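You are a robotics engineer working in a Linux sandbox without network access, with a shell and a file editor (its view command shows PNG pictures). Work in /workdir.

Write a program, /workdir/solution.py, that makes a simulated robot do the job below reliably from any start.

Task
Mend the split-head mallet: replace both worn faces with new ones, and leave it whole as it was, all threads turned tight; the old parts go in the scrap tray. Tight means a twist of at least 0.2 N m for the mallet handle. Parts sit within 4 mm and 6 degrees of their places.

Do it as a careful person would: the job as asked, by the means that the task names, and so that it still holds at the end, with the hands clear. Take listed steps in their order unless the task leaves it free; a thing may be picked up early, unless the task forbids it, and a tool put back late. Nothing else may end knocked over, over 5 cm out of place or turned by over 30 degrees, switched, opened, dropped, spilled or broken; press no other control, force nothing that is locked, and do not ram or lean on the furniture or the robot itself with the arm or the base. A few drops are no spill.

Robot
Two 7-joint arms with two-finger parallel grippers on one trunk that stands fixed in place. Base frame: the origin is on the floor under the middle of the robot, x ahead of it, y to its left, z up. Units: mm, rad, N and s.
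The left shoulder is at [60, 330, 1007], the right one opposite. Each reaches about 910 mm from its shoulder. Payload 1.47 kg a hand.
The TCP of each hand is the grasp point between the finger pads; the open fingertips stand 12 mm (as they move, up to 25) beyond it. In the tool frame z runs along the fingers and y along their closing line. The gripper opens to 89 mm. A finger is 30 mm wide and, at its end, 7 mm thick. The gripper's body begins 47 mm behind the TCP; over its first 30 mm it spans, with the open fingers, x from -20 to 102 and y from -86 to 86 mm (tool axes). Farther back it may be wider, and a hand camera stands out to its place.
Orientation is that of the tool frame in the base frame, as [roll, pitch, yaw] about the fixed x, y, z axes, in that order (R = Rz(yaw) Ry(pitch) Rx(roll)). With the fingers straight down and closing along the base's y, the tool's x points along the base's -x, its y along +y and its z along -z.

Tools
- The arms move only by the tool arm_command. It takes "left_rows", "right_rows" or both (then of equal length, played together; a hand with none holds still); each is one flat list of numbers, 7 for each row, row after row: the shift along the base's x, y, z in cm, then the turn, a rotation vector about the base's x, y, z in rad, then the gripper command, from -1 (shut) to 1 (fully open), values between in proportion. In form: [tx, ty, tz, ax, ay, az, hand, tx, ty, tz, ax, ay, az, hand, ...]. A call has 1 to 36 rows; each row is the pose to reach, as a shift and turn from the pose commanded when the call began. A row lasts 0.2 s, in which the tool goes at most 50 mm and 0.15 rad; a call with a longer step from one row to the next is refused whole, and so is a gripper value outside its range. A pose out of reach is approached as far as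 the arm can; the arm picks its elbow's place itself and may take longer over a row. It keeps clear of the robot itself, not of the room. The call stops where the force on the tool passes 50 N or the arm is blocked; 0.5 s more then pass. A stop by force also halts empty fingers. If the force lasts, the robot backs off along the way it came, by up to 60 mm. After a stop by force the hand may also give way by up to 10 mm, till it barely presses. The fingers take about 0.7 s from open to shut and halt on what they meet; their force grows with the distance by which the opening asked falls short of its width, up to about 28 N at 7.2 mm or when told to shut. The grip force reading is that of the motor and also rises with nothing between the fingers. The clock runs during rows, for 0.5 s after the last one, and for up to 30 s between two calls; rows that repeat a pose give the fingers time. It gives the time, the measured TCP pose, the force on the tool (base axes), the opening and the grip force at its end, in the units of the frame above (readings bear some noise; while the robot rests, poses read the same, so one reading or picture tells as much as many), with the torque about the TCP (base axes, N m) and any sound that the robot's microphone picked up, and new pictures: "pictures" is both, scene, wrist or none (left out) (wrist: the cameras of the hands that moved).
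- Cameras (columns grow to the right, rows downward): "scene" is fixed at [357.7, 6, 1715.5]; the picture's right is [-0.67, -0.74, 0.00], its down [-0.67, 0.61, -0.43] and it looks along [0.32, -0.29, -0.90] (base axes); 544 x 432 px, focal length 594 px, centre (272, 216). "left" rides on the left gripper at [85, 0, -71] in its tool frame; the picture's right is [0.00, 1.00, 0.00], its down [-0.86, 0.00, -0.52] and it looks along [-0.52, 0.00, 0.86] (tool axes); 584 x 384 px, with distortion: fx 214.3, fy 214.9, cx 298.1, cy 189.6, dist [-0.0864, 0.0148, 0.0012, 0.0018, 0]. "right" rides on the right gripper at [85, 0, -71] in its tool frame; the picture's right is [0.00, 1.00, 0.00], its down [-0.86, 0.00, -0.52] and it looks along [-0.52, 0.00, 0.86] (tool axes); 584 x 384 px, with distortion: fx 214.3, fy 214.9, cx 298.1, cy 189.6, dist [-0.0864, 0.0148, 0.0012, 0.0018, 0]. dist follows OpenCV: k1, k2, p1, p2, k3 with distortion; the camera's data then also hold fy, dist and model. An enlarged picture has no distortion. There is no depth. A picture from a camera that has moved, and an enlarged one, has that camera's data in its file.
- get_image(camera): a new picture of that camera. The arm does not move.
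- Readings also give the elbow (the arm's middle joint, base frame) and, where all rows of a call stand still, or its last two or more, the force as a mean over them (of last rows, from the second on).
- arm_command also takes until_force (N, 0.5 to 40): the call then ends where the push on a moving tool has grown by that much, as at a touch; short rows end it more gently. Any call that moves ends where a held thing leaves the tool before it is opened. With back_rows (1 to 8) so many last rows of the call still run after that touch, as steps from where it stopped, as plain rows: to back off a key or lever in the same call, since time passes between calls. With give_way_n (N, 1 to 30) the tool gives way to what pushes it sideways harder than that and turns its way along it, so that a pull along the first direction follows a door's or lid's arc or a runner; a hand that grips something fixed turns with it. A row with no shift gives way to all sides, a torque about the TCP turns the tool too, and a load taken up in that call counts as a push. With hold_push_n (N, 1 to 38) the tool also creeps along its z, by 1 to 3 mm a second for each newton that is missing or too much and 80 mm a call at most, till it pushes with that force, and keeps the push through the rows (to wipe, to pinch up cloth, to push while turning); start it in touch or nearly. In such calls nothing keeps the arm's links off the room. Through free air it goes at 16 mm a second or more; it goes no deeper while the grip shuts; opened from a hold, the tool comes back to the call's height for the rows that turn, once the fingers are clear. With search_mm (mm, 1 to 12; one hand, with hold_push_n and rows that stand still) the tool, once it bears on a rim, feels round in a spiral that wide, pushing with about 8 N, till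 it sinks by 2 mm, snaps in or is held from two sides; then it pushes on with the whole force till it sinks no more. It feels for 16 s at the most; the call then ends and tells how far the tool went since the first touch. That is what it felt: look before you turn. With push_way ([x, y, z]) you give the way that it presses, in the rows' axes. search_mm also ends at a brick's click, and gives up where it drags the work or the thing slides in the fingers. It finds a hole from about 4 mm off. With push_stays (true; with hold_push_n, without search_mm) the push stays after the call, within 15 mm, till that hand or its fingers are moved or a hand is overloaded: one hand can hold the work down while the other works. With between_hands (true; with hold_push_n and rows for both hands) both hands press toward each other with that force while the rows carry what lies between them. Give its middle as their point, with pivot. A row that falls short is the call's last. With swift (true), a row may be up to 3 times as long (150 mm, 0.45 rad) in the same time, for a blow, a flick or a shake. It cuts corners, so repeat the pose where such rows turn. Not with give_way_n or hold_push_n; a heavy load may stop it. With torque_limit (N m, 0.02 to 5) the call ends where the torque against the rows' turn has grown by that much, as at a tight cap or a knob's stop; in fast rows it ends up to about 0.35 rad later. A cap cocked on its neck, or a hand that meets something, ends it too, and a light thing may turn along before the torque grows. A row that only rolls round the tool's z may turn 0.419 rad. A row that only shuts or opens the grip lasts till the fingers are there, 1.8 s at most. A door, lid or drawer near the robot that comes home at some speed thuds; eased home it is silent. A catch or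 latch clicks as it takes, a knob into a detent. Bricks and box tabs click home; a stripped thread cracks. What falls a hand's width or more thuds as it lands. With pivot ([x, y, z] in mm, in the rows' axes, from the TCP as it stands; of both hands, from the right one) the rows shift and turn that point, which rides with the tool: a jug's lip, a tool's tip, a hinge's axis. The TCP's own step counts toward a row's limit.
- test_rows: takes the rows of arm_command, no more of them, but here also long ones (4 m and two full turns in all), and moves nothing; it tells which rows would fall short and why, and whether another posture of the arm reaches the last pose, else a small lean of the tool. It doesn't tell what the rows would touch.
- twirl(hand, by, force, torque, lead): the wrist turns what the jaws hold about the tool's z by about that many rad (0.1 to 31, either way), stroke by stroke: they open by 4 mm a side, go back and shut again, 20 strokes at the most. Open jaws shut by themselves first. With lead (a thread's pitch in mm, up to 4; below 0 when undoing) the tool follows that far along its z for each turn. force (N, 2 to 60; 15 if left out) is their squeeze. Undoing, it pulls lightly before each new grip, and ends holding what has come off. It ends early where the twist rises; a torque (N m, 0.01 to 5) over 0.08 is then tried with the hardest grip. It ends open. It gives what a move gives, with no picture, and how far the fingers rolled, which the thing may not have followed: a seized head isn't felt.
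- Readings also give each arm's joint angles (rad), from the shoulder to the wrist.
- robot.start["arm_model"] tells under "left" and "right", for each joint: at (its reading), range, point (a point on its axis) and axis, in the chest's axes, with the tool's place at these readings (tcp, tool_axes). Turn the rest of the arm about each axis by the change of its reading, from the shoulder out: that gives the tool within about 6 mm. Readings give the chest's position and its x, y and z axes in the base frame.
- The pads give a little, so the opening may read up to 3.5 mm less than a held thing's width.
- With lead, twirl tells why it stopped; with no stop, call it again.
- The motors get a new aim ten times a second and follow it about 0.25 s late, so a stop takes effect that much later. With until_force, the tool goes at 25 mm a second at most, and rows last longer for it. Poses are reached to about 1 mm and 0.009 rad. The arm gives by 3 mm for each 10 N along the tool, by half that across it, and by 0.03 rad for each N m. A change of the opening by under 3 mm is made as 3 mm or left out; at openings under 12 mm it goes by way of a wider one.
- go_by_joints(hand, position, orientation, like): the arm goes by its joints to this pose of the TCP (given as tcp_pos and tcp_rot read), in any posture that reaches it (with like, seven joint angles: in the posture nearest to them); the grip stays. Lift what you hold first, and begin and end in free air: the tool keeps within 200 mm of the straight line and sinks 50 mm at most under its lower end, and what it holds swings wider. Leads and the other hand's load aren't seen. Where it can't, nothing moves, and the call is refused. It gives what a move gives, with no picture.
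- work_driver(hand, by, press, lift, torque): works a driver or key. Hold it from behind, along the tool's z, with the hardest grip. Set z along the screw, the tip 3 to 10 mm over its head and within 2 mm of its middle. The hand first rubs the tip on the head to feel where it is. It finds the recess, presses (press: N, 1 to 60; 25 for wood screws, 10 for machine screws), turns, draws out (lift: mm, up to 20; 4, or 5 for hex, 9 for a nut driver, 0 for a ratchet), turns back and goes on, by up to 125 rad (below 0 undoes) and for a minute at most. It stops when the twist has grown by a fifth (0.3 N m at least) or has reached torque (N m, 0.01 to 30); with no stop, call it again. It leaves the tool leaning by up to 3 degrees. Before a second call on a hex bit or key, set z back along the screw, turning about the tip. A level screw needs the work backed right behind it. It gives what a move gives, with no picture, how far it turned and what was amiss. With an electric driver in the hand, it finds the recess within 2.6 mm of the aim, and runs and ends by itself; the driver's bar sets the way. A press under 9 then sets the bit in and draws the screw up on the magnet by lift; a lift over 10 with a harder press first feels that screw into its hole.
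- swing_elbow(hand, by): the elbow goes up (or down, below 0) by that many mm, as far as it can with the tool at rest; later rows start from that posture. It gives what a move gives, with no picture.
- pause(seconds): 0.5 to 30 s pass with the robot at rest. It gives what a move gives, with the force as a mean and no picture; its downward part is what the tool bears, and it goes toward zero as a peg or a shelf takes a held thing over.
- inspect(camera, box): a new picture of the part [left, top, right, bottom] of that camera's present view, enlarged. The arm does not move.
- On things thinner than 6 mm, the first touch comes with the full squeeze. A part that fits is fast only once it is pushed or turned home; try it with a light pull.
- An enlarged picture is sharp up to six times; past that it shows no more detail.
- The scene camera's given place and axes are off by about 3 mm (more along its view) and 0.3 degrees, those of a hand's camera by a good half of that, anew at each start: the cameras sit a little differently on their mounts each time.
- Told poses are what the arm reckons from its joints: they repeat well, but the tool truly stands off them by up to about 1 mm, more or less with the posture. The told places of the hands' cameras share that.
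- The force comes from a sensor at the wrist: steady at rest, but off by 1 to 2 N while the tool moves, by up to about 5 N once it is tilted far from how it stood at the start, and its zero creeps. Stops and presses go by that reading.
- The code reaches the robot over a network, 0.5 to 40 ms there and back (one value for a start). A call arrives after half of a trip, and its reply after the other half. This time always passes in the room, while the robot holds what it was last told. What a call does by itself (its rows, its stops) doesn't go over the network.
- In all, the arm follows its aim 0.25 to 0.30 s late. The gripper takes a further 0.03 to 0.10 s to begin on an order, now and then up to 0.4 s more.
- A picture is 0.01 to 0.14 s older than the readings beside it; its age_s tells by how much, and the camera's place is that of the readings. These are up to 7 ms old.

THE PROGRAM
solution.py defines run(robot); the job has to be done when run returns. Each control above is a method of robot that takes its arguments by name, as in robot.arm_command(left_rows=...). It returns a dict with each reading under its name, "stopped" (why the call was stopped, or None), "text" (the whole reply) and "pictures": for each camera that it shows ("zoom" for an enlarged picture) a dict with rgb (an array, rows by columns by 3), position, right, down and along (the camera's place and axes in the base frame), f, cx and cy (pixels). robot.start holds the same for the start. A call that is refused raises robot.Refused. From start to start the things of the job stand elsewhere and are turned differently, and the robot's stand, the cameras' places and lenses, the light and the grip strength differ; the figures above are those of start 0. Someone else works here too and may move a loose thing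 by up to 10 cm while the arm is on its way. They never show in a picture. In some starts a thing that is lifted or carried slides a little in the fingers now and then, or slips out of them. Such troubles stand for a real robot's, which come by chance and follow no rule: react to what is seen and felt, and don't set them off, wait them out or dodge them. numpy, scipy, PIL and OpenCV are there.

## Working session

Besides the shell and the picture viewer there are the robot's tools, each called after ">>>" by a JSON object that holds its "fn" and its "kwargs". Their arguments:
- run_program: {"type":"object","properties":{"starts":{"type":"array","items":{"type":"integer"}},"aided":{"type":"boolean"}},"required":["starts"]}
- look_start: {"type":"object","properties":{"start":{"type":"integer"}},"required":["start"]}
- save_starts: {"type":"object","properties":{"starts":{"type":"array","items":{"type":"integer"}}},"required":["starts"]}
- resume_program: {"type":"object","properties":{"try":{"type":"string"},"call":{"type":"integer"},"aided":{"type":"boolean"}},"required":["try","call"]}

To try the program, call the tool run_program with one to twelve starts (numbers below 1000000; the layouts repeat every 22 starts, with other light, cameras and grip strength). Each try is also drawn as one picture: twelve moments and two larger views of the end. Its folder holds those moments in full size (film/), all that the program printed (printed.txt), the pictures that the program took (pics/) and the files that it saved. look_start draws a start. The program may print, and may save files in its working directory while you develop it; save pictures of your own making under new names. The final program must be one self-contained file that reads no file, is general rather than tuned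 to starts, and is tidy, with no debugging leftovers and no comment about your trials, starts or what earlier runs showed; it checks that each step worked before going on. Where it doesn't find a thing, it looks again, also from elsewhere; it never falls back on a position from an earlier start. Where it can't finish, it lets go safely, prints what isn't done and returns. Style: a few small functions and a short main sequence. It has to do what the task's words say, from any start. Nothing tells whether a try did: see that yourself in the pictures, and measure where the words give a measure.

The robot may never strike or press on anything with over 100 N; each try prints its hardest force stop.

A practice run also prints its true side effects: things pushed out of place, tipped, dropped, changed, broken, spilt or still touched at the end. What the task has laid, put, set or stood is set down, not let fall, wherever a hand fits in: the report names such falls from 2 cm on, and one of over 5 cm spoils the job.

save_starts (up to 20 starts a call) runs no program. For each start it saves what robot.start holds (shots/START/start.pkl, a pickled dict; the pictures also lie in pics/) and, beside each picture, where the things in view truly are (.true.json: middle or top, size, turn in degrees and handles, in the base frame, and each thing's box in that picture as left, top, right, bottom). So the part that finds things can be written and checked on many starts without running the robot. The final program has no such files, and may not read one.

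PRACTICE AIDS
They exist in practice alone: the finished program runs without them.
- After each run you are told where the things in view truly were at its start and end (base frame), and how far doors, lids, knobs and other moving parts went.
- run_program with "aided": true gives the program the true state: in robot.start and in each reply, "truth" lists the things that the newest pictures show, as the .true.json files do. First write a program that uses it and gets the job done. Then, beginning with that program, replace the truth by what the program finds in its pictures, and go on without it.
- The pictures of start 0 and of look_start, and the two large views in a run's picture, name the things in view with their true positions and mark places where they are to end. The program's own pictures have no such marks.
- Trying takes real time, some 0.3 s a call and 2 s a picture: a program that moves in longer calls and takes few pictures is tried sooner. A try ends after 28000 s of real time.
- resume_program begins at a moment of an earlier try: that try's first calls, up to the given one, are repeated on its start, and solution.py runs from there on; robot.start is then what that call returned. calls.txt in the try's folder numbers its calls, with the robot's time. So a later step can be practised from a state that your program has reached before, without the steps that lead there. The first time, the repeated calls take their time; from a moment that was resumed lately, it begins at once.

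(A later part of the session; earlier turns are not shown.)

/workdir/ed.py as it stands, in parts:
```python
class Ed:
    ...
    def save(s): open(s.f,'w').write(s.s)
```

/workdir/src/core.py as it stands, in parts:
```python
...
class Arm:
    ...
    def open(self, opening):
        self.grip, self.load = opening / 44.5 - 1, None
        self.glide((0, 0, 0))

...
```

>>> {"fn": "run_program", "kwargs": {"starts": [195,196,197,198,199,200,201,202,203,204,205,206], "aided": false}}

```text
start 195: the program ran to its end; ended at 712 s after 304 calls; force stops 0; side effects: none; picture: runs/042_start195/film.png
truly, at the start (base frame, mm): new face middle [717.0, -343.0, 757.0], turned -141.0 degrees; new face middle [622.0, -268.0, 757.0], turned 177.0 degrees; mallet jaw middle [705.0, -180.0, 793.0], turned -90.0 degrees; mallet handle middle [705.0, -180.0, 917.0], turned -90.0 degrees; worn face middle [705.0, -145.0, 776.0], turned -177.0 degrees; worn face middle [705.0, -215.0, 776.0], turned -165.0 degrees; scrap top [648.0, -8.0, 744.0], turned -125.0 degrees; scrap tray middle [648.0, -8.0, 753.0], turned -125.0 degrees; nail set middle [684.0, 166.0, 756.0], turned -90.0 degrees
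truly, at the end (base frame, mm): new face middle [704.0, -216.0, 775.0], turned 179.0 degrees; new face middle [706.0, -145.0, 775.0], turned 179.0 degrees; mallet jaw middle [705.0, -180.0, 792.0], turned -91.0 degrees; mallet handle middle [704.0, -180.0, 916.0], turned -73.0 degrees; worn face middle [628.0, -33.0, 763.0], turned -33.0 degrees; worn face middle [657.0, 5.0, 763.0], turned -33.0 degrees; scrap top [648.0, -8.0, 744.0], turned -125.0 degrees; mallet crown middle [705.0, -180.0, 787.0], turned -91.0 degrees; mallet leaflet middle [825.0, -140.0, 890.0], turned -91.0 degrees; nail set middle [684.0, 166.0, 756.0], turned -90.0 degrees; scrap tray middle [648.0, -8.0, 753.0], turned -125.0 degrees; green curved claw hammer middle [690.0, 264.0, 751.0], turned -90.0 degrees; hammer peg middle [622.0, 511.0, 782.0], turned -90.0 degrees; yellow tack hammer middle [678.0, 398.0, 748.0], turned -90.0 degrees; hammer peg middle [664.0, 511.0, 782.0], turned -90.0 degrees; hammer peg middle [706.0, 511.0, 782.0], turned -90.0 degrees

start 196: the program ran to its end; ended at 695 s after 301 calls; force stops 0; side effects: none; picture: runs/042_start196/film.png
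truly, at the start (base frame, mm): new face middle [642.0, -210.0, 757.0], turned 51.0 degrees; new face middle [732.0, -286.0, 757.0], turned 45.0 degrees; mallet jaw middle [705.0, -130.0, 793.0], turned -90.0 degrees; mallet handle middle [705.0, -130.0, 917.0], turned -90.0 degrees; worn face middle [705.0, -95.0, 776.0], turned -177.0 degrees; worn face middle [705.0, -165.0, 776.0], turned -165.0 degrees; scrap top [700.0, 57.0, 744.0], turned -88.0 degrees
truly, at the end (base frame, mm): new face middle [706.0, -95.0, 775.0], turned -1.0 degrees; new face middle [704.0, -165.0, 775.0], turned -1.0 degrees; mallet jaw middle [705.0, -130.0, 792.0], turned -91.0 degrees; mallet handle middle [705.0, -130.0, 916.0], turned -66.0 degrees; worn face middle [703.0, 25.0, 763.0], turned 2.0 degrees; worn face middle [692.0, 73.0, 763.0], turned 2.0 degrees; scrap top [700.0, 57.0, 744.0], turned -88.0 degrees; mallet crown middle [705.0, -130.0, 787.0], turned -91.0 degrees; nail set middle [684.0, 216.0, 756.0], turned -90.0 degrees; mallet leaflet middle [838.0, -45.0, 890.0], turned -92.0 degrees; green curved claw hammer middle [690.0, 314.0, 751.0], turned -90.0 degrees; scrap tray middle [700.0, 57.0, 753.0], turned -88.0 degrees; yellow tack hammer middle [678.0, 448.0, 748.0], turned -90.0 degrees; hammer peg middle [622.0, 561.0, 782.0], turned -90.0 degrees; hammer peg middle [664.0, 561.0, 782.0], turned -90.0 degrees; hammer peg middle [706.0, 561.0, 782.0], turned -90.0 degrees

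start 197: the program ran to its end; ended at 766 s after 441 calls; force stops 0; side effects: none; picture: runs/042_start197/film.png
truly, at the start (base frame, mm): new face middle [751.0, -499.0, 757.0], turned -128.0 degrees; new face middle [683.0, -466.0, 757.0], turned -165.0 degrees; mallet jaw middle [705.0, -230.0, 793.0], turned -90.0 degrees; mallet handle middle [705.0, -230.0, 917.0], turned -90.0 degrees; worn face middle [705.0, -195.0, 776.0], turned -177.0 degrees; worn face middle [705.0, -265.0, 776.0], turned -165.0 degrees; scrap top [674.0, -22.0, 744.0], turned -98.0 degrees
truly, at the end (base frame, mm): new face middle [779.0, -391.0, 759.0], turned -178.0 degrees; new face middle [706.0, -195.0, 776.0], turned -2.0 degrees; mallet jaw middle [630.0, -230.0, 757.0], turned -88.0 degrees; mallet handle middle [705.0, -230.0, 923.0], turned 123.0 degrees; worn face middle [671.0, -54.0, 763.0], turned -6.0 degrees; worn face middle [679.0, -7.0, 763.0], turned -7.0 degrees; scrap top [674.0, -22.0, 744.0], turned -98.0 degrees; mallet crown middle [705.0, -230.0, 787.0], turned -92.0 degrees; mallet leaflet middle [847.0, -233.0, 890.0], turned -89.0 degrees; hammer peg middle [622.0, 461.0, 782.0], turned -90.0 degrees; nail set middle [684.0, 116.0, 756.0], turned -90.0 degrees; hammer peg middle [664.0, 461.0, 782.0], turned -90.0 degrees; green curved claw hammer middle [690.0, 214.0, 751.0], turned -90.0 degrees; yellow tack hammer middle [678.0, 348.0, 748.0], turned -90.0 degrees; hammer peg middle [622.0, 509.0, 782.0], turned -90.0 degrees; hammer peg middle [706.0, 461.0, 782.0], turned -90.0 degrees
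Mishap: the right hand has lost its part.
Mishap: the right hand has not gripped its part.
Mishap: the right hand has not gripped its part.
Mishap: the right hand has not gripped its part.
Mishap: the right hand has not gripped its part.
Mishap: the right hand has not gripped its part.
Mishap: the right hand has not gripped its part.
Mishap: the right hand has not gripped its part.
Mishap: the right hand has not gripped its part.
Mishap: the right hand has not gripped its part.
Stopped, as the head could not be put together. Not done: renewing the faces and closing the head; screwing the handle on tight.

start 198: the program ran to its end; ended at 752 s after 349 calls; force stops 0; side effects: none; picture: runs/042_start198/film.png
truly, at the start (base frame, mm): new face middle [646.0, -349.0, 757.0], turned 94.0 degrees; new face middle [729.0, -348.0, 757.0], turned -165.0 degrees; mallet jaw middle [705.0, -230.0, 793.0], turned -90.0 degrees; mallet handle middle [705.0, -230.0, 917.0], turned -90.0 degrees; worn face middle [705.0, -195.0, 776.0], turned -177.0 degrees; worn face middle [705.0, -265.0, 776.0], turned -165.0 degrees; scrap top [671.0, -41.0, 744.0], turned -63.0 degrees; scrap tray middle [671.0, -41.0, 753.0], turned -63.0 degrees; nail set middle [684.0, 116.0, 756.0], turned -90.0 degrees
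truly, at the end (base frame, mm): new face middle [706.0, -194.0, 775.0], turned 178.0 degrees; new face middle [704.0, -265.0, 775.0], turned 178.0 degrees; mallet jaw middle [705.0, -230.0, 792.0], turned -92.0 degrees; mallet handle middle [705.0, -230.0, 916.0], turned -79.0 degrees; worn face middle [687.0, -72.0, 763.0], turned 27.0 degrees; worn face middle [664.0, -27.0, 763.0], turned 26.0 degrees; scrap top [671.0, -41.0, 744.0], turned -63.0 degrees; mallet crown middle [705.0, -230.0, 787.0], turned -92.0 degrees; mallet leaflet middle [839.0, -193.0, 890.0], turned -89.0 degrees; hammer peg middle [622.0, 461.0, 782.0], turned -90.0 degrees; nail set middle [684.0, 116.0, 756.0], turned -90.0 degrees; hammer peg middle [664.0, 461.0, 782.0], turned -90.0 degrees; scrap tray middle [671.0, -41.0, 753.0], turned -63.0 degrees; green curved claw hammer middle [690.0, 214.0, 751.0], turned -90.0 degrees; yellow tack hammer middle [678.0, 348.0, 748.0], turned -90.0 degrees; hammer peg middle [622.0, 509.0, 782.0], turned -90.0 degrees
Mishap: the right hand has lost its part.

start 199: the program ran to its end; ended at 713 s after 301 calls; force stops 0; side effects: none; picture: runs/042_start199/film.png
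truly, at the start (base frame, mm): new face middle [643.0, -323.0, 757.0], turned -84.0 degrees; new face middle [745.0, -448.0, 757.0], turned -139.0 degrees; mallet jaw middle [705.0, -180.0, 793.0], turned -90.0 degrees; mallet handle middle [705.0, -180.0, 917.0], turned -90.0 degrees; worn face middle [705.0, -145.0, 776.0], turned -177.0 degrees; worn face middle [705.0, -215.0, 776.0], turned -165.0 degrees; scrap top [657.0, 3.0, 744.0], turned -55.0 degrees
truly, at the end (base frame, mm): new face middle [706.0, -144.0, 775.0], turned -2.0 degrees; new face middle [704.0, -215.0, 775.0], turned 178.0 degrees; mallet jaw middle [705.0, -180.0, 792.0], turned -92.0 degrees; mallet handle middle [705.0, -180.0, 916.0], turned -74.0 degrees; worn face middle [678.0, -25.0, 763.0], turned 35.0 degrees; worn face middle [649.0, 13.0, 763.0], turned 35.0 degrees; scrap top [657.0, 3.0, 744.0], turned -55.0 degrees; mallet crown middle [705.0, -180.0, 787.0], turned -92.0 degrees; mallet leaflet middle [846.0, -180.0, 890.0], turned -90.0 degrees; nail set middle [684.0, 166.0, 756.0], turned -90.0 degrees; scrap tray middle [657.0, 3.0, 753.0], turned -55.0 degrees; green curved claw hammer middle [690.0, 264.0, 751.0], turned -90.0 degrees; hammer peg middle [622.0, 511.0, 782.0], turned -90.0 degrees; yellow tack hammer middle [678.0, 398.0, 748.0], turned -90.0 degrees; hammer peg middle [664.0, 511.0, 782.0], turned -90.0 degrees; hammer peg middle [706.0, 511.0, 782.0], turned -90.0 degrees

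start 200: the program ran to its end; ended at 674 s after 299 calls; force stops 0; side effects: none; picture: runs/042_start200/film.png
truly, at the start (base frame, mm): new face middle [622.0, -335.0, 757.0], turned 52.0 degrees; new face middle [742.0, -412.0, 757.0], turned -75.0 degrees; mallet jaw middle [705.0, -230.0, 793.0], turned -90.0 degrees; mallet handle middle [705.0, -230.0, 917.0], turned -90.0 degrees; worn face middle [705.0, -195.0, 776.0], turned -177.0 degrees; worn face middle [705.0, -265.0, 776.0], turned -165.0 degrees; scrap top [678.0, -79.0, 744.0], turned -95.0 degrees; scrap tray middle [678.0, -79.0, 753.0], turned -95.0 degrees; nail set middle [684.0, 116.0, 756.0], turned -90.0 degrees
truly, at the end (base frame, mm): new face middle [706.0, -195.0, 775.0], turned 179.0 degrees; new face middle [704.0, -266.0, 775.0], turned 179.0 degrees; mallet jaw middle [705.0, -230.0, 792.0], turned -92.0 degrees; mallet handle middle [705.0, -230.0, 916.0], turned -76.0 degrees; worn face middle [675.0, -112.0, 763.0], turned -3.0 degrees; worn face middle [679.0, -64.0, 763.0], turned -4.0 degrees; scrap top [678.0, -79.0, 744.0], turned -95.0 degrees; mallet crown middle [705.0, -230.0, 787.0], turned -91.0 degrees; mallet leaflet middle [831.0, -252.0, 890.0], turned -90.0 degrees; hammer peg middle [622.0, 461.0, 782.0], turned -90.0 degrees; scrap tray middle [678.0, -79.0, 753.0], turned -95.0 degrees; nail set middle [684.0, 116.0, 756.0], turned -90.0 degrees; hammer peg middle [664.0, 461.0, 782.0], turned -90.0 degrees; green curved claw hammer middle [690.0, 214.0, 751.0], turned -90.0 degrees; yellow tack hammer middle [678.0, 348.0, 748.0], turned -90.0 degrees; hammer peg middle [622.0, 509.0, 782.0], turned -90.0 degrees

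start 201: the program ran to its end; ended at 720 s after 331 calls; force stops 0; side effects: none; picture: runs/042_start201/film.png
truly, at the start (base frame, mm): new face middle [726.0, -366.0, 757.0], turned -29.0 degrees; new face middle [608.0, -405.0, 757.0], turned 8.0 degrees; mallet jaw middle [705.0, -230.0, 793.0], turned -90.0 degrees; mallet handle middle [705.0, -230.0, 917.0], turned -90.0 degrees; worn face middle [705.0, -195.0, 776.0], turned -177.0 degrees; worn face middle [705.0, -265.0, 776.0], turned -165.0 degrees; scrap top [652.0, -62.0, 744.0], turned -176.0 degrees
truly, at the end (base frame, mm): new face middle [704.0, -266.0, 775.0], turned 178.0 degrees; new face middle [706.0, -195.0, 775.0], turned 178.0 degrees; mallet jaw middle [705.0, -230.0, 792.0], turned -92.0 degrees; mallet handle middle [705.0, -230.0, 916.0], turned -89.0 degrees; worn face middle [620.0, -65.0, 763.0], turned 94.0 degrees; worn face middle [673.0, -58.0, 763.0], turned -87.0 degrees; scrap top [652.0, -62.0, 744.0], turned -176.0 degrees; mallet crown middle [705.0, -230.0, 787.0], turned -92.0 degrees; mallet leaflet middle [846.0, -230.0, 890.0], turned -90.0 degrees; hammer peg middle [622.0, 461.0, 782.0], turned -90.0 degrees; scrap tray middle [652.0, -62.0, 753.0], turned -176.0 degrees; nail set middle [684.0, 116.0, 756.0], turned -90.0 degrees; hammer peg middle [664.0, 461.0, 782.0], turned -90.0 degrees; green curved claw hammer middle [690.0, 214.0, 751.0], turned -90.0 degrees; yellow tack hammer middle [678.0, 348.0, 748.0], turned -90.0 degrees; hammer peg middle [622.0, 509.0, 782.0], turned -90.0 degrees
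Mishap: the right hand has lost its part.
Mishap: the right hand has lost its part.

start 202: the program ran to its end; ended at 695 s after 302 calls; force stops 0; side effects: none; picture: runs/042_start202/film.png
truly, at the start (base frame, mm): new face middle [617.0, -523.0, 757.0], turned 68.0 degrees; new face middle [734.0, -372.0, 757.0], turned -96.0 degrees; mallet jaw middle [705.0, -230.0, 793.0], turned -90.0 degrees; mallet handle middle [705.0, -230.0, 917.0], turned -90.0 degrees; worn face middle [705.0, -195.0, 776.0], turned -177.0 degrees; worn face middle [705.0, -265.0, 776.0], turned -165.0 degrees; scrap top [666.0, -30.0, 744.0], turned -65.0 degrees; scrap tray middle [666.0, -30.0, 753.0], turned -65.0 degrees; nail set middle [684.0, 116.0, 756.0], turned -90.0 degrees
truly, at the end (base frame, mm): new face middle [706.0, -195.0, 775.0], turned 178.0 degrees; new face middle [704.0, -265.0, 775.0], turned 178.0 degrees; mallet jaw middle [705.0, -230.0, 792.0], turned -92.0 degrees; mallet handle middle [705.0, -230.0, 916.0], turned -77.0 degrees; worn face middle [682.0, -60.0, 763.0], turned 25.0 degrees; worn face middle [664.0, -17.0, 763.0], turned 24.0 degrees; scrap top [666.0, -30.0, 744.0], turned -65.0 degrees; mallet crown middle [705.0, -230.0, 787.0], turned -92.0 degrees; mallet leaflet middle [839.0, -147.0, 890.0], turned -89.0 degrees; hammer peg middle [622.0, 461.0, 782.0], turned -90.0 degrees; nail set middle [684.0, 116.0, 756.0], turned -90.0 degrees; hammer peg middle [664.0, 461.0, 782.0], turned -90.0 degrees; green curved claw hammer middle [690.0, 214.0, 751.0], turned -90.0 degrees; yellow tack hammer middle [678.0, 348.0, 748.0], turned -90.0 degrees; scrap tray middle [666.0, -30.0, 753.0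], turned -65.0 degrees; hammer peg middle [622.0, 509.0, 782.0], turned -90.0 degrees

start 203: the program ran to its end; ended at 771 s after 325 calls; force stops 0; side effects: none; picture: runs/042_start203/film.png
truly, at the start (base frame, mm): new face middle [700.0, -354.0, 757.0], turned 141.0 degrees; new face middle [663.0, -238.0, 757.0], turned 57.0 degrees; mallet jaw middle [705.0, -130.0, 793.0], turned -90.0 degrees; mallet handle middle [705.0, -130.0, 917.0], turned -90.0 degrees; worn face middle [705.0, -95.0, 776.0], turned -177.0 degrees; worn face middle [705.0, -165.0, 776.0], turned -165.0 degrees; scrap top [646.0, 59.0, 744.0], turned -50.0 degrees
truly, at the end (base frame, mm): new face middle [704.0, -166.0, 775.0], turned -2.0 degrees; new face middle [706.0, -94.0, 775.0], turned 178.0 degrees; mallet jaw middle [705.0, -130.0, 792.0], turned -92.0 degrees; mallet handle middle [705.0, -130.0, 916.0], turned -71.0 degrees; worn face middle [665.0, 31.0, 763.0], turned 41.0 degrees; worn face middle [637.0, 70.0, 763.0], turned 40.0 degrees; scrap top [646.0, 59.0, 744.0], turned -50.0 degrees; mallet crown middle [705.0, -130.0, 787.0], turned -92.0 degrees; nail set middle [684.0, 216.0, 756.0], turned -90.0 degrees; mallet leaflet middle [842.0, -201.0, 890.0], turned -89.0 degrees; scrap tray middle [646.0, 59.0, 753.0], turned -50.0 degrees; green curved claw hammer middle [690.0, 314.0, 751.0], turned -90.0 degrees; yellow tack hammer middle [678.0, 448.0, 748.0], turned -90.0 degrees; hammer peg middle [622.0, 561.0, 782.0], turned -90.0 degrees; hammer peg middle [664.0, 561.0, 782.0], turned -90.0 degrees; hammer peg middle [706.0, 561.0, 782.0], turned -90.0 degrees
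Mishap: the right hand has lost its part.

start 204: the program ran to its end; ended at 698 s after 300 calls; force stops 0; side effects: none; picture: runs/042_start204/film.png
truly, at the start (base frame, mm): new face middle [840.0, -441.0, 757.0], turned 21.0 degrees; new face middle [595.0, -314.0, 757.0], turned 12.0 degrees; mallet jaw middle [705.0, -130.0, 793.0], turned -90.0 degrees; mallet handle middle [705.0, -130.0, 917.0], turned -90.0 degrees; worn face middle [705.0, -95.0, 776.0], turned -177.0 degrees; worn face middle [705.0, -165.0, 776.0], turned -165.0 degrees; scrap top [620.0, 31.0, 744.0], turned 76.0 degrees
truly, at the end (base frame, mm): new face middle [704.0, -166.0, 775.0], turned -1.0 degrees; new face middle [706.0, -94.0, 775.0], turned -1.0 degrees; mallet jaw middle [705.0, -131.0, 792.0], turned -91.0 degrees; mallet handle middle [705.0, -130.0, 916.0], turned -69.0 degrees; worn face middle [614.0, 0.0, 763.0], turned -13.0 degrees; worn face middle [625.0, 49.0, 763.0], turned -12.0 degrees; scrap top [620.0, 31.0, 744.0], turned 76.0 degrees; mallet crown middle [705.0, -130.0, 787.0], turned -91.0 degrees; mallet leaflet middle [824.0, -63.0, 890.0], turned -88.0 degrees; nail set middle [684.0, 216.0, 756.0], turned -90.0 degrees; scrap tray middle [620.0, 31.0, 753.0], turned 76.0 degrees; green curved claw hammer middle [690.0, 314.0, 751.0], turned -90.0 degrees; yellow tack hammer middle [678.0, 448.0, 748.0], turned -90.0 degrees; hammer peg middle [622.0, 561.0, 782.0], turned -90.0 degrees; hammer peg middle [664.0, 561.0, 782.0], turned -90.0 degrees; hammer peg middle [706.0, 561.0, 782.0], turned -90.0 degrees

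start 205: the program ran to its end; ended at 714 s after 319 calls; force stops 0; side effects: none; picture: runs/042_start205/film.png
truly, at the start (base frame, mm): new face middle [732.0, -486.0, 757.0], turned 169.0 degrees; new face middle [580.0, -334.0, 757.0], turned 67.0 degrees; mallet jaw middle [705.0, -230.0, 793.0], turned -90.0 degrees; mallet handle middle [705.0, -230.0, 917.0], turned -90.0 degrees; worn face middle [705.0, -195.0, 776.0], turned -177.0 degrees; worn face middle [705.0, -265.0, 776.0], turned -165.0 degrees; scrap top [642.0, -47.0, 744.0], turned -64.0 degrees
truly, at the end (base frame, mm): new face middle [704.0, -266.0, 775.0], turned 178.0 degrees; new face middle [706.0, -194.0, 775.0], turned 178.0 degrees; mallet jaw middle [705.0, -230.0, 792.0], turned -92.0 degrees; mallet handle middle [705.0, -230.0, 916.0], turned -77.0 degrees; worn face middle [631.0, -29.0, 763.0], turned 34.0 degrees; worn face middle [662.0, -67.0, 761.0], turned 129.0 degrees; scrap top [640.0, -43.0, 744.0], turned -63.0 degrees; mallet crown middle [705.0, -230.0, 787.0], turned -92.0 degrees; mallet leaflet middle [839.0, -255.0, 890.0], turned -89.0 degrees; hammer peg middle [622.0, 461.0, 782.0], turned -90.0 degrees; nail set middle [684.0, 116.0, 756.0], turned -90.0 degrees; hammer peg middle [664.0, 461.0, 782.0], turned -90.0 degrees; scrap tray middle [640.0, -43.0, 753.0], turned -63.0 degrees; green curved claw hammer middle [690.0, 214.0, 751.0], turned -90.0 degrees; yellow tack hammer middle [678.0, 348.0, 748.0], turned -90.0 degrees; hammer peg middle [622.0, 509.0, 782.0], turned -90.0 degrees
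Mishap: the right hand has lost its part.

start 206: the program ran to its end; ended at 707 s after 298 calls; force stops 0; side effects: none; picture: runs/042_start206/film.png
truly, at the start (base frame, mm): new face middle [819.0, -444.0, 757.0], turned 74.0 degrees; new face middle [635.0, -255.0, 757.0], turned 111.0 degrees; mallet jaw middle [705.0, -130.0, 793.0], turned -90.0 degrees; mallet handle middle [705.0, -130.0, 917.0], turned -90.0 degrees; worn face middle [705.0, -95.0, 776.0], turned -177.0 degrees; worn face middle [705.0, -165.0, 776.0], turned -165.0 degrees; scrap top [635.0, 68.0, 744.0], turned -110.0 degrees; scrap tray middle [635.0, 68.0, 753.0], turned -110.0 degrees; nail set middle [684.0, 216.0, 756.0], turned -90.0 degrees
truly, at the end (base frame, mm): new face middle [704.0, -165.0, 775.0], turned -2.0 degrees; new face middle [706.0, -94.0, 775.0], turned 178.0 degrees; mallet jaw middle [705.0, -130.0, 792.0], turned -92.0 degrees; mallet handle middle [705.0, -130.0, 916.0], turned -66.0 degrees; worn face middle [625.0, 38.0, 763.0], turned -19.0 degrees; worn face middle [641.0, 84.0, 763.0], turned -20.0 degrees; scrap top [635.0, 68.0, 744.0], turned -110.0 degrees; mallet crown middle [705.0, -130.0, 787.0], turned -92.0 degrees; nail set middle [684.0, 216.0, 756.0], turned -90.0 degrees; mallet leaflet middle [845.0, -160.0, 890.0], turned -90.0 degrees; scrap tray middle [635.0, 68.0, 753.0], turned -110.0 degrees; green curved claw hammer middle [690.0, 314.0, 751.0], turned -90.0 degrees; yellow tack hammer middle [678.0, 448.0, 748.0], turned -90.0 degrees; hammer peg middle [622.0, 561.0, 782.0], turned -90.0 degrees; hammer peg middle [664.0, 561.0, 782.0], turned -90.0 degrees; hammer peg middle [706.0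, 561.0, 782.0], turned -90.0 degrees
```

View /workdir/runs/042_start197/film.png

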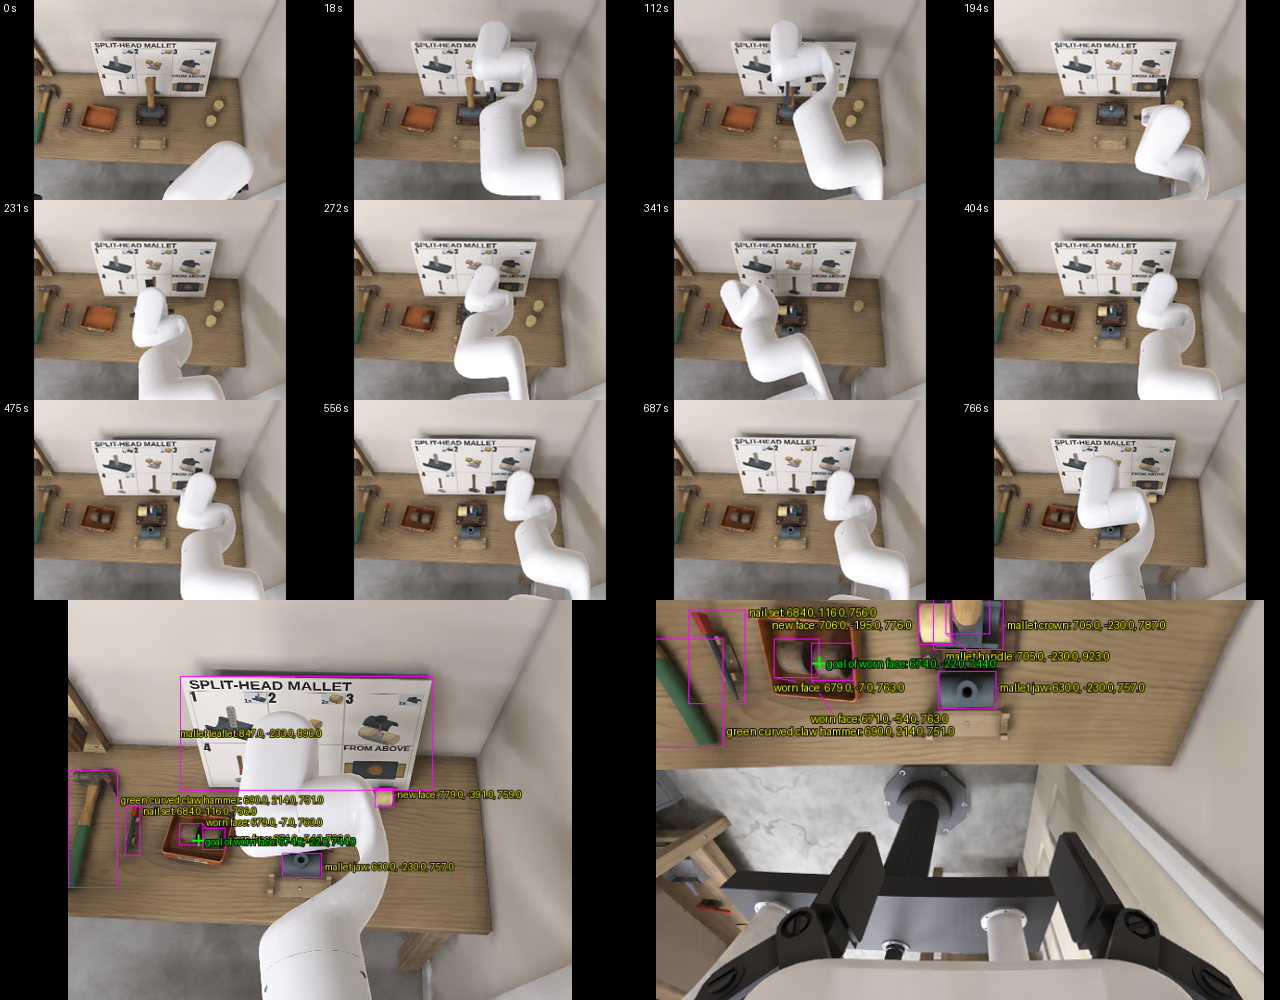

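```bash
cd /workdir/runs/042_start197 && ls; ls pics | tail -80 | tr '\n' ' '; sed -n 150,260p calls.txt | cut -c1-200
```

```text
calls.txt
film
film.png
pics
printed.txt
solution.py
221_zoom.json 221_zoom.png 224_zoom.json 224_zoom.png 242_zoom.json 242_zoom.png 245_zoom.json 245_zoom.png 248_right.json 248_right.png 250_zoom.json 250_zoom.png 253_zoom.json 253_zoom.png 271_zoom.json 271_zoom.png 275_zoom.json 275_zoom.png 278_right.json 278_right.png 280_zoom.json 280_zoom.png 283_zoom.json 283_zoom.png 301_zoom.json 301_zoom.png 304_zoom.json 304_zoom.png 307_right.json 307_right.png 309_zoom.json 309_zoom.png 312_zoom.json 312_zoom.png 328_zoom.json 328_zoom.png 331_zoom.json 331_zoom.png 334_right.json 334_right.png 336_zoom.json 336_zoom.png 339_zoom.json 339_zoom.png 357_zoom.json 357_zoom.png 360_zoom.json 360_zoom.png 363_right.json 363_right.png 365_zoom.json 365_zoom.png 368_zoom.json 368_zoom.png 383_zoom.json 383_zoom.png 386_zoom.json 386_zoom.png 389_right.json 389_right.png 391_zoom.json 391_zoom.png 394_zoom.json 394_zoom.png 411_zoom.json 411_zoom.png 414_zoom.json 414_zoom.png 417_right.json 417_right.png 419_zoom.json 419_zoom.png 422_zoom.json 422_zoom.png 438_right.json 438_right.png 456_zoom.json 456_zoom.png 463_zoom.json 463_zoom.png 150 372.2 s inspect
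151 373.8 s arm_command
152 375.4 s arm_command
153 377.4 s arm_command
154 379.0 s arm_command
155 382.7 s go_by_joints
156 385.1 s arm_command
157 385.9 s arm_command
158 387.6 s go_by_joints
159 390.0 s arm_command
160 391.0 s pause
161 391.1 s inspect
162 392.9 s arm_command
163 393.9 s pause
164 393.9 s inspect
165 396.1 s arm_command
166 397.2 s pause
167 397.2 s get_image
168 398.3 s pause
169 398.3 s inspect
170 400.8 s arm_command
171 401.8 s pause
172 401.9 s inspect
173 404.0 s arm_command
174 407.2 s arm_command
175 408.8 s arm_command
176 410.0 s arm_command
177 411.1 s arm_command
178 412.4 s arm_command
179 413.8 s arm_command
180 415.0 s arm_command
181 416.5 s arm_command
182 417.3 s arm_command
183 418.5 s arm_command
184 419.5 s arm_command
185 421.3 s arm_command
186 423.7 s go_by_joints
187 426.3 s arm_command
188 427.4 s pause
189 427.4 s inspect
190 429.2 s arm_command
191 430.2 s pause
192 430.3 s inspect
193 432.6 s arm_command
194 433.7 s pause
195 433.7 s get_image
196 434.8 s pause
197 434.8 s inspect
198 436.5 s arm_command
199 437.5 s pause
200 437.5 s inspect
201 438.9 s arm_command
202 442.1 s arm_command
203 443.5 s arm_command
204 444.7 s arm_command
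205 446.0 s arm_command
206 447.3 s arm_command
207 448.5 s arm_command
208 449.8 s arm_command
209 451.1 s arm_command
210 451.9 s arm_command
211 453.1 s arm_command
212 454.1 s arm_command
213 455.7 s arm_command
214 458.1 s go_by_joints
215 460.7 s arm_command
216 461.7 s pause
217 461.7 s inspect
218 464.4 s arm_command
219 465.4 s pause
220 465.4 s inspect
221 467.7 s arm_command
222 468.8 s pause
223 468.8 s get_image
224 469.9 s pause
225 469.9 s inspect
226 472.4 s arm_command
227 473.4 s pause
228 473.4 s inspect
229 474.8 s arm_command
230 478.1 s arm_command
231 479.5 s arm_command
232 480.7 s arm_command
233 482.0 s arm_command
234 483.3 s arm_command
235 484.7 s arm_command
236 486.1 s arm_command
237 487.4 s arm_command
238 488.2 s arm_command
239 489.5 s arm_command
240 490.5 s arm_command
241 492.3 s arm_command
242 494.9 s go_by_joints
243 497.5 s arm_command
244 498.5 s pause
245 498.5 s inspect
246 500.4 s arm_command
247 501.4 s pause
248 501.4 s inspect
249 504.0 s arm_command
250 505.0 s pause
251 505.0 s get_image
252 506.1 s pause
253 506.1 s inspect
254 507.8 s arm_command
255 508.8 s pause
256 508.9 s inspect
257 510.2 s arm_command
258 513.6 s arm_command
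259 515.0 s arm_command
260 516.1 s arm_command
```

```bash
cd /workdir/runs/042_start197 && ls pics/*.png | sed -n 20,60p | tr '\n' ' '; sed -n 118,150p calls.txt | tr '\n' ';'; cat /workdir/src/dev.py; cat /workdir/b.sh
```

```text
pics/127_right.png pics/129_zoom.png pics/134_zoom.png pics/137_zoom.png pics/157_zoom.png pics/161_right.png pics/163_zoom.png pics/168_zoom.png pics/171_zoom.png pics/183_zoom.png pics/186_zoom.png pics/189_right.png pics/191_zoom.png pics/194_zoom.png pics/213_zoom.png pics/216_zoom.png pics/219_right.png pics/221_zoom.png pics/224_zoom.png pics/242_zoom.png pics/245_zoom.png pics/248_right.png pics/250_zoom.png pics/253_zoom.png pics/271_zoom.png pics/275_zoom.png pics/278_right.png pics/280_zoom.png pics/283_zoom.png pics/301_zoom.png pics/304_zoom.png pics/307_right.png pics/309_zoom.png pics/312_zoom.png pics/328_zoom.png pics/331_zoom.png pics/334_right.png pics/336_zoom.png pics/339_zoom.png pics/357_zoom.png pics/360_zoom.png 118 321.1 s pause;119 321.1 s inspect;120 322.8 s arm_command;121 324.3 s arm_command;122 326.3 s arm_command;123 327.5 s arm_command;124 331.3 s go_by_joints;125 334.5 s arm_command;126 336.1 s arm_command;127 341.1 s arm_command;128 342.6 s arm_command;129 343.4 s arm_command;130 346.8 s arm_command;131 348.1 s arm_command;132 349.1 s arm_command;133 351.1 s arm_command;134 353.3 s arm_command;135 356.3 s arm_command;136 357.3 s pause;137 357.3 s inspect;138 360.4 s arm_command;139 361.4 s pause;140 361.4 s get_image;141 362.5 s pause;142 362.6 s inspect;143 363.4 s arm_command;144 366.9 s go_by_joints;145 368.4 s go_by_joints;146 369.5 s pause;147 369.5 s inspect;148 371.1 s arm_command;149 372.2 s pause;150 372.2 s inspect;

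import json as _json, traceback as _tb
class Spy:
    def __init__(s, robot):
        s.r, s.start, s.Refused, s.n = robot, robot.start, robot.Refused, 0
        if not (s.start.get('pictures') or {}).get('right'): s.start = dict(s.start, pictures=robot.get_image(camera='right')['pictures'])
        s.f = open('log.txt', 'w'); s.j = open('calls.jsonl', 'w'); s.seen = {}; s.truth = robot.start.get('truth', [])
    def note(s, *a): print('#', *a, file=s.f, flush=True)
    def __getattr__(s, name):
        def call(**kw):
            r = getattr(s.r, name)(**kw); s.n += 1
            st = [f for f in _tb.extract_stack()[:-1] if f.name not in ('<module>',)][-9:]
            names = [f.name for f in st]
            if 'run' in names: names = names[names.index('run') + 1:]
            h = kw.get('hand') or kw.get('camera') or ('left' if 'left_rows' in kw else 'right')
            if h == 'scene': h = 'right'
            rec = {k: v for k, v in r.items() if k not in ('pictures', 'text')}; rec.update(n=s.n, call=name, by=names, hand=h)
            s.j.write(_json.dumps(rec, default=lambda o: np.asarray(o).tolist()) + '\n'); s.j.flush()
            if name in ('get_image', 'inspect'):
                s.truth = r.get('truth', [])
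                T = [f"{t['name'].replace('mallet ', '')}{[round(v) for v in t.get('centre', t.get('top'))]}/{t['yaw']:.0f}/{t.get('tilt')}" for t in s.truth
                     if t['name'] not in ('scrap tray',) and s.seen.get((t['name'], str(t.get('centre', t.get('top'))), t.get('tilt'))) is None]
                for t in s.truth: s.seen[(t['name'], str(t.get('centre', t.get('top'))), t.get('tilt'))] = 1
                print(s.n, name, h[0], '>'.join(names[-3:]), *T, file=s.f, flush=True)
            else:
                R = Rotation.from_euler('xyz', r[h + '_tcp_rot']).as_matrix()
                print(s.n, f"{r['time_s']:.0f}s", h[0], '>'.join(n for n in names if n != 'glide'), r[h + '_tcp_pos'], f"az{azimuth_of(R[:, 0]):.0f}", 'F', r[h + '_wrist_force'], 'o', r[h + '_opening'],
                      'q', np.round(r[h + '_joint angles'], 1).tolist(), (r['stopped'] or '')[-60:], file=s.f, flush=True)
            return r
        return call
_run = run
np.set_printoptions(precision=2, suppress=True, linewidth=200)
def NOTE(*a): SPY.note(*[round(float(v), 2) if isinstance(v, (float, np.floating)) else v for v in a])
def run(robot):
    global SPY
    SPY = Spy(robot)
    try: _run(SPY)
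    except Exception:
        SPY.note(_tb.format_exc()); print(_tb.format_exc()[-400:])
cd /workdir && cat src/core.py src/vision.py src/steps.py src/dev.py > solution.py && python -m pyflakes solution.py 2>/dev/null; python -c "import ast;ast.parse(open('solution.py').read())"; wc -l solution.py
```

```bash
cd /workdir/runs/042_start197 && python -c "
from PIL import Image
ims=[Image.open('pics/'+n+'.png').convert('RGB').resize((584,384)) for n in ['248_right','250_zoom','253_zoom','417_right']]
W=Image.new('RGB',(1168,768))
for i,im in enumerate(ims): W.paste(im,(584*(i%2),384*(i//2)))
W.save('/tmp/m197.png')"
```

```text
(no output)
```

View /tmp/m197.png

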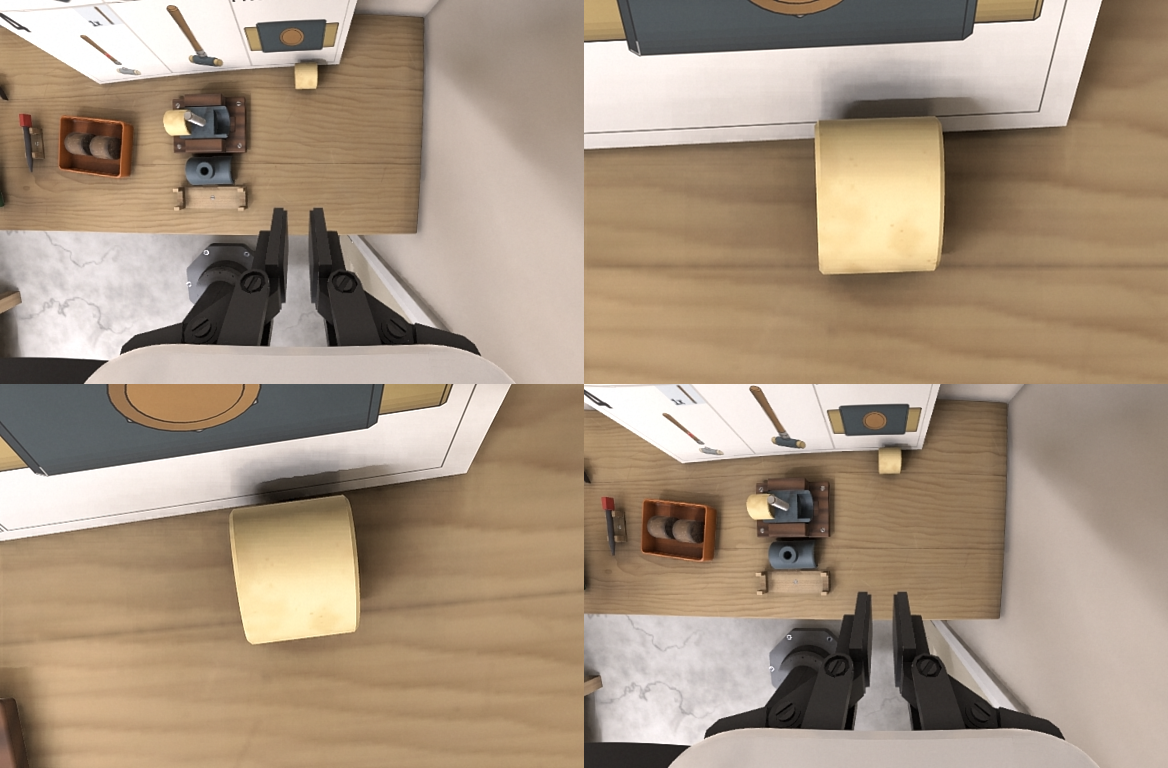

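```bash
cd /workdir && cp solution.py final_b.py && sh b.sh && grep -n "NOTE" src/*.py | grep -v "^src/x\|^src/dev\|^src/drop" | cut -c1-170; ls src; cat src/x8.py | head -60
```

```text
1077 solution.py
src/steps.py:14:            NOTE('mallet', site.origin, site.azimuth, len(site.sightings))
src/steps.py:50:        NOTE('stud', off, score, 'drift', drift, 'M', site.origin, site.azimuth)
src/steps.py:89:    NOTE('down', arm.pos - pos)
src/steps.py:114:    NOTE('M', site.origin, site.azimuth, site.error, len(site.sightings))
src/steps.py:125:            NOTE('off?', remaining, arm.force)
src/steps.py:185:    NOTE('roll', to_boss, across[:12].mean(), across[-12:].mean(), upright, width, tilt)
src/steps.py:201:        NOTE('jaw', site.local(middle), azimuth, site.local(boss), score, upright)
src/steps.py:245:            NOTE('worn?', site.local(middle), score, axis)
src/steps.py:255:        NOTE('in tray', 1 - view.share(TRAY, site.tray, (54, 39), azimuth))
src/steps.py:276:    NOTE('approach', site.wall, site.edge, site.foot, slew, room(slew))
src/steps.py:292:        NOTE('face', top, score)
src/steps.py:322:        NOTE('new', site.local(spot), site.local(top), score, len(others))
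src/steps.py:332:        NOTE('lying?', site.local(middle), score, axis)
src/steps.py:355:    NOTE('seat', arm.pos - pos)
src/steps.py:364:    NOTE('seated?', side, x, y, score, axis)
src/steps.py:399:        NOTE('jaw down', arm.pos - seat)
src/steps.py:411:        NOTE('ends', shows_metal(site, view, side), jaw, face, beyond)
src/steps.py:438:            NOTE('RETRY', trouble)
src/steps.py:459:    NOTE('ferrule', length, *(lambda m, s: (m - guess, s))(*view.outline(BRASS, guess, 12, 14, facing=site.arm.rot[:, 0])))
src/steps.py:482:            NOTE('nut at', arm.pos[2] - site.origin[2] - HANG)
src/steps.py:496:        NOTE('sunk', before - arm.pos[2])
src/steps.py:513:    NOTE('twist', np.array(twists), np.mean(twists))
src/steps.py:523:        NOTE('tight', rolled, arm.stopped)
src/steps.py:583:        NOTE(site.look() and 'END')
src/steps.py:586:        NOTE("FAILED", trouble)
src/vision.py:162:            NOTE('elbow', self.local(arm.elbow)[1] - self.wall)
src/vision.py:212:        NOTE('room', self.grip_room(*grip[:3], others), azimuth_of(grip[1][:, 0]), grip[1][:, 2], *grip[2:])
core.py
core_old.py
data.py
dev.py
drop.py
exp1.py
exp2.py
steps.py
steps_033.bak
vision.py
x1.py
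x2.py
x3.py
x4.py
x5.py
x6.py
x7.py
x8.py
x9.py

import random
def tr():
    T = SPY.r.get_image(camera='scene')['truth'] + SPY.r.get_image(camera='right')['truth']
    t = next((t for t in T if 'handle' in t['name']), None)
    return f"{t['centre']} tilt {t['tilt']} hand {np.round(SITE[0].arm.pos)}"
SITE = []
def renew_head(site): SITE.append(site); return find_stud(site)[0]
def take_back(site, left):
    right = site.arm; up, lean, off = random.uniform(0, 18), random.uniform(-4, 4), random.uniform(-4, 4); print(f"up {up:.0f} lean {lean:.1f} off {off:.1f}")
    knob, knob_rot, shaft, shaft_rot = meeting(site)
    site.travel(knob + 75 * UP, knob_rot); right.open(75); left.move(shaft, shaft_rot)
    right.move(knob + up * UP + off * knob_rot[:, 0], aim(50, lean), step=15)
    right.grasp(KNOB_WIDTH); left.open(60); left.move(shaft - 100 * shaft_rot[:, 2]); left.move(*left_rest())
def regrip(site, spot, _r=regrip):
    _r(site, spot); print(tr())
def tighten_handle(site):
    print('rolled', site.arm.twirl(by=8, lead=PITCH, torque=TIGHT), site.arm.stopped[:20], tr())
```

>>> {"fn": "run_program", "kwargs": {"starts": [197], "aided": false}}

```text
start 197: the program ran to its end; ended at 830 s after 391 calls; force stops 0; side effects: none; picture: runs/043_start197/film.png
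truly, at the start (base frame, mm): new face middle [751.0, -499.0, 757.0], turned -128.0 degrees; new face middle [683.0, -466.0, 757.0], turned -165.0 degrees; mallet jaw middle [705.0, -230.0, 793.0], turned -90.0 degrees; mallet handle middle [705.0, -230.0, 917.0], turned -90.0 degrees; worn face middle [705.0, -195.0, 776.0], turned -177.0 degrees; worn face middle [705.0, -265.0, 776.0], turned -165.0 degrees; scrap top [674.0, -22.0, 744.0], turned -98.0 degrees
truly, at the end (base frame, mm): new face middle [704.0, -266.0, 775.0], turned 178.0 degrees; new face middle [706.0, -195.0, 775.0], turned -2.0 degrees; mallet jaw middle [705.0, -231.0, 792.0], turned -92.0 degrees; mallet handle middle [705.0, -230.0, 916.0], turned -77.0 degrees; worn face middle [670.0, -53.0, 763.0], turned -7.0 degrees; worn face middle [681.0, -6.0, 763.0], turned -6.0 degrees; scrap top [674.0, -22.0, 744.0], turned -98.0 degrees; mallet crown middle [705.0, -230.0, 787.0], turned -92.0 degrees; mallet leaflet middle [837.0, -235.0, 890.0], turned -88.0 degrees; hammer peg middle [622.0, 461.0, 782.0], turned -90.0 degrees; nail set middle [684.0, 116.0, 756.0], turned -90.0 degrees; hammer peg middle [664.0, 461.0, 782.0], turned -90.0 degrees; green curved claw hammer middle [690.0, 214.0, 751.0], turned -90.0 degrees; yellow tack hammer middle [678.0, 348.0, 748.0], turned -90.0 degrees; hammer peg middle [622.0, 509.0, 782.0], turned -90.0 degrees; hammer peg middle [706.0, 461.0, 782.0], turned -90.0 degrees
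Mishap: the right hand has lost its part.
Mishap: the right hand has not gripped its part.
Mishap: the right hand has lost its part.
```

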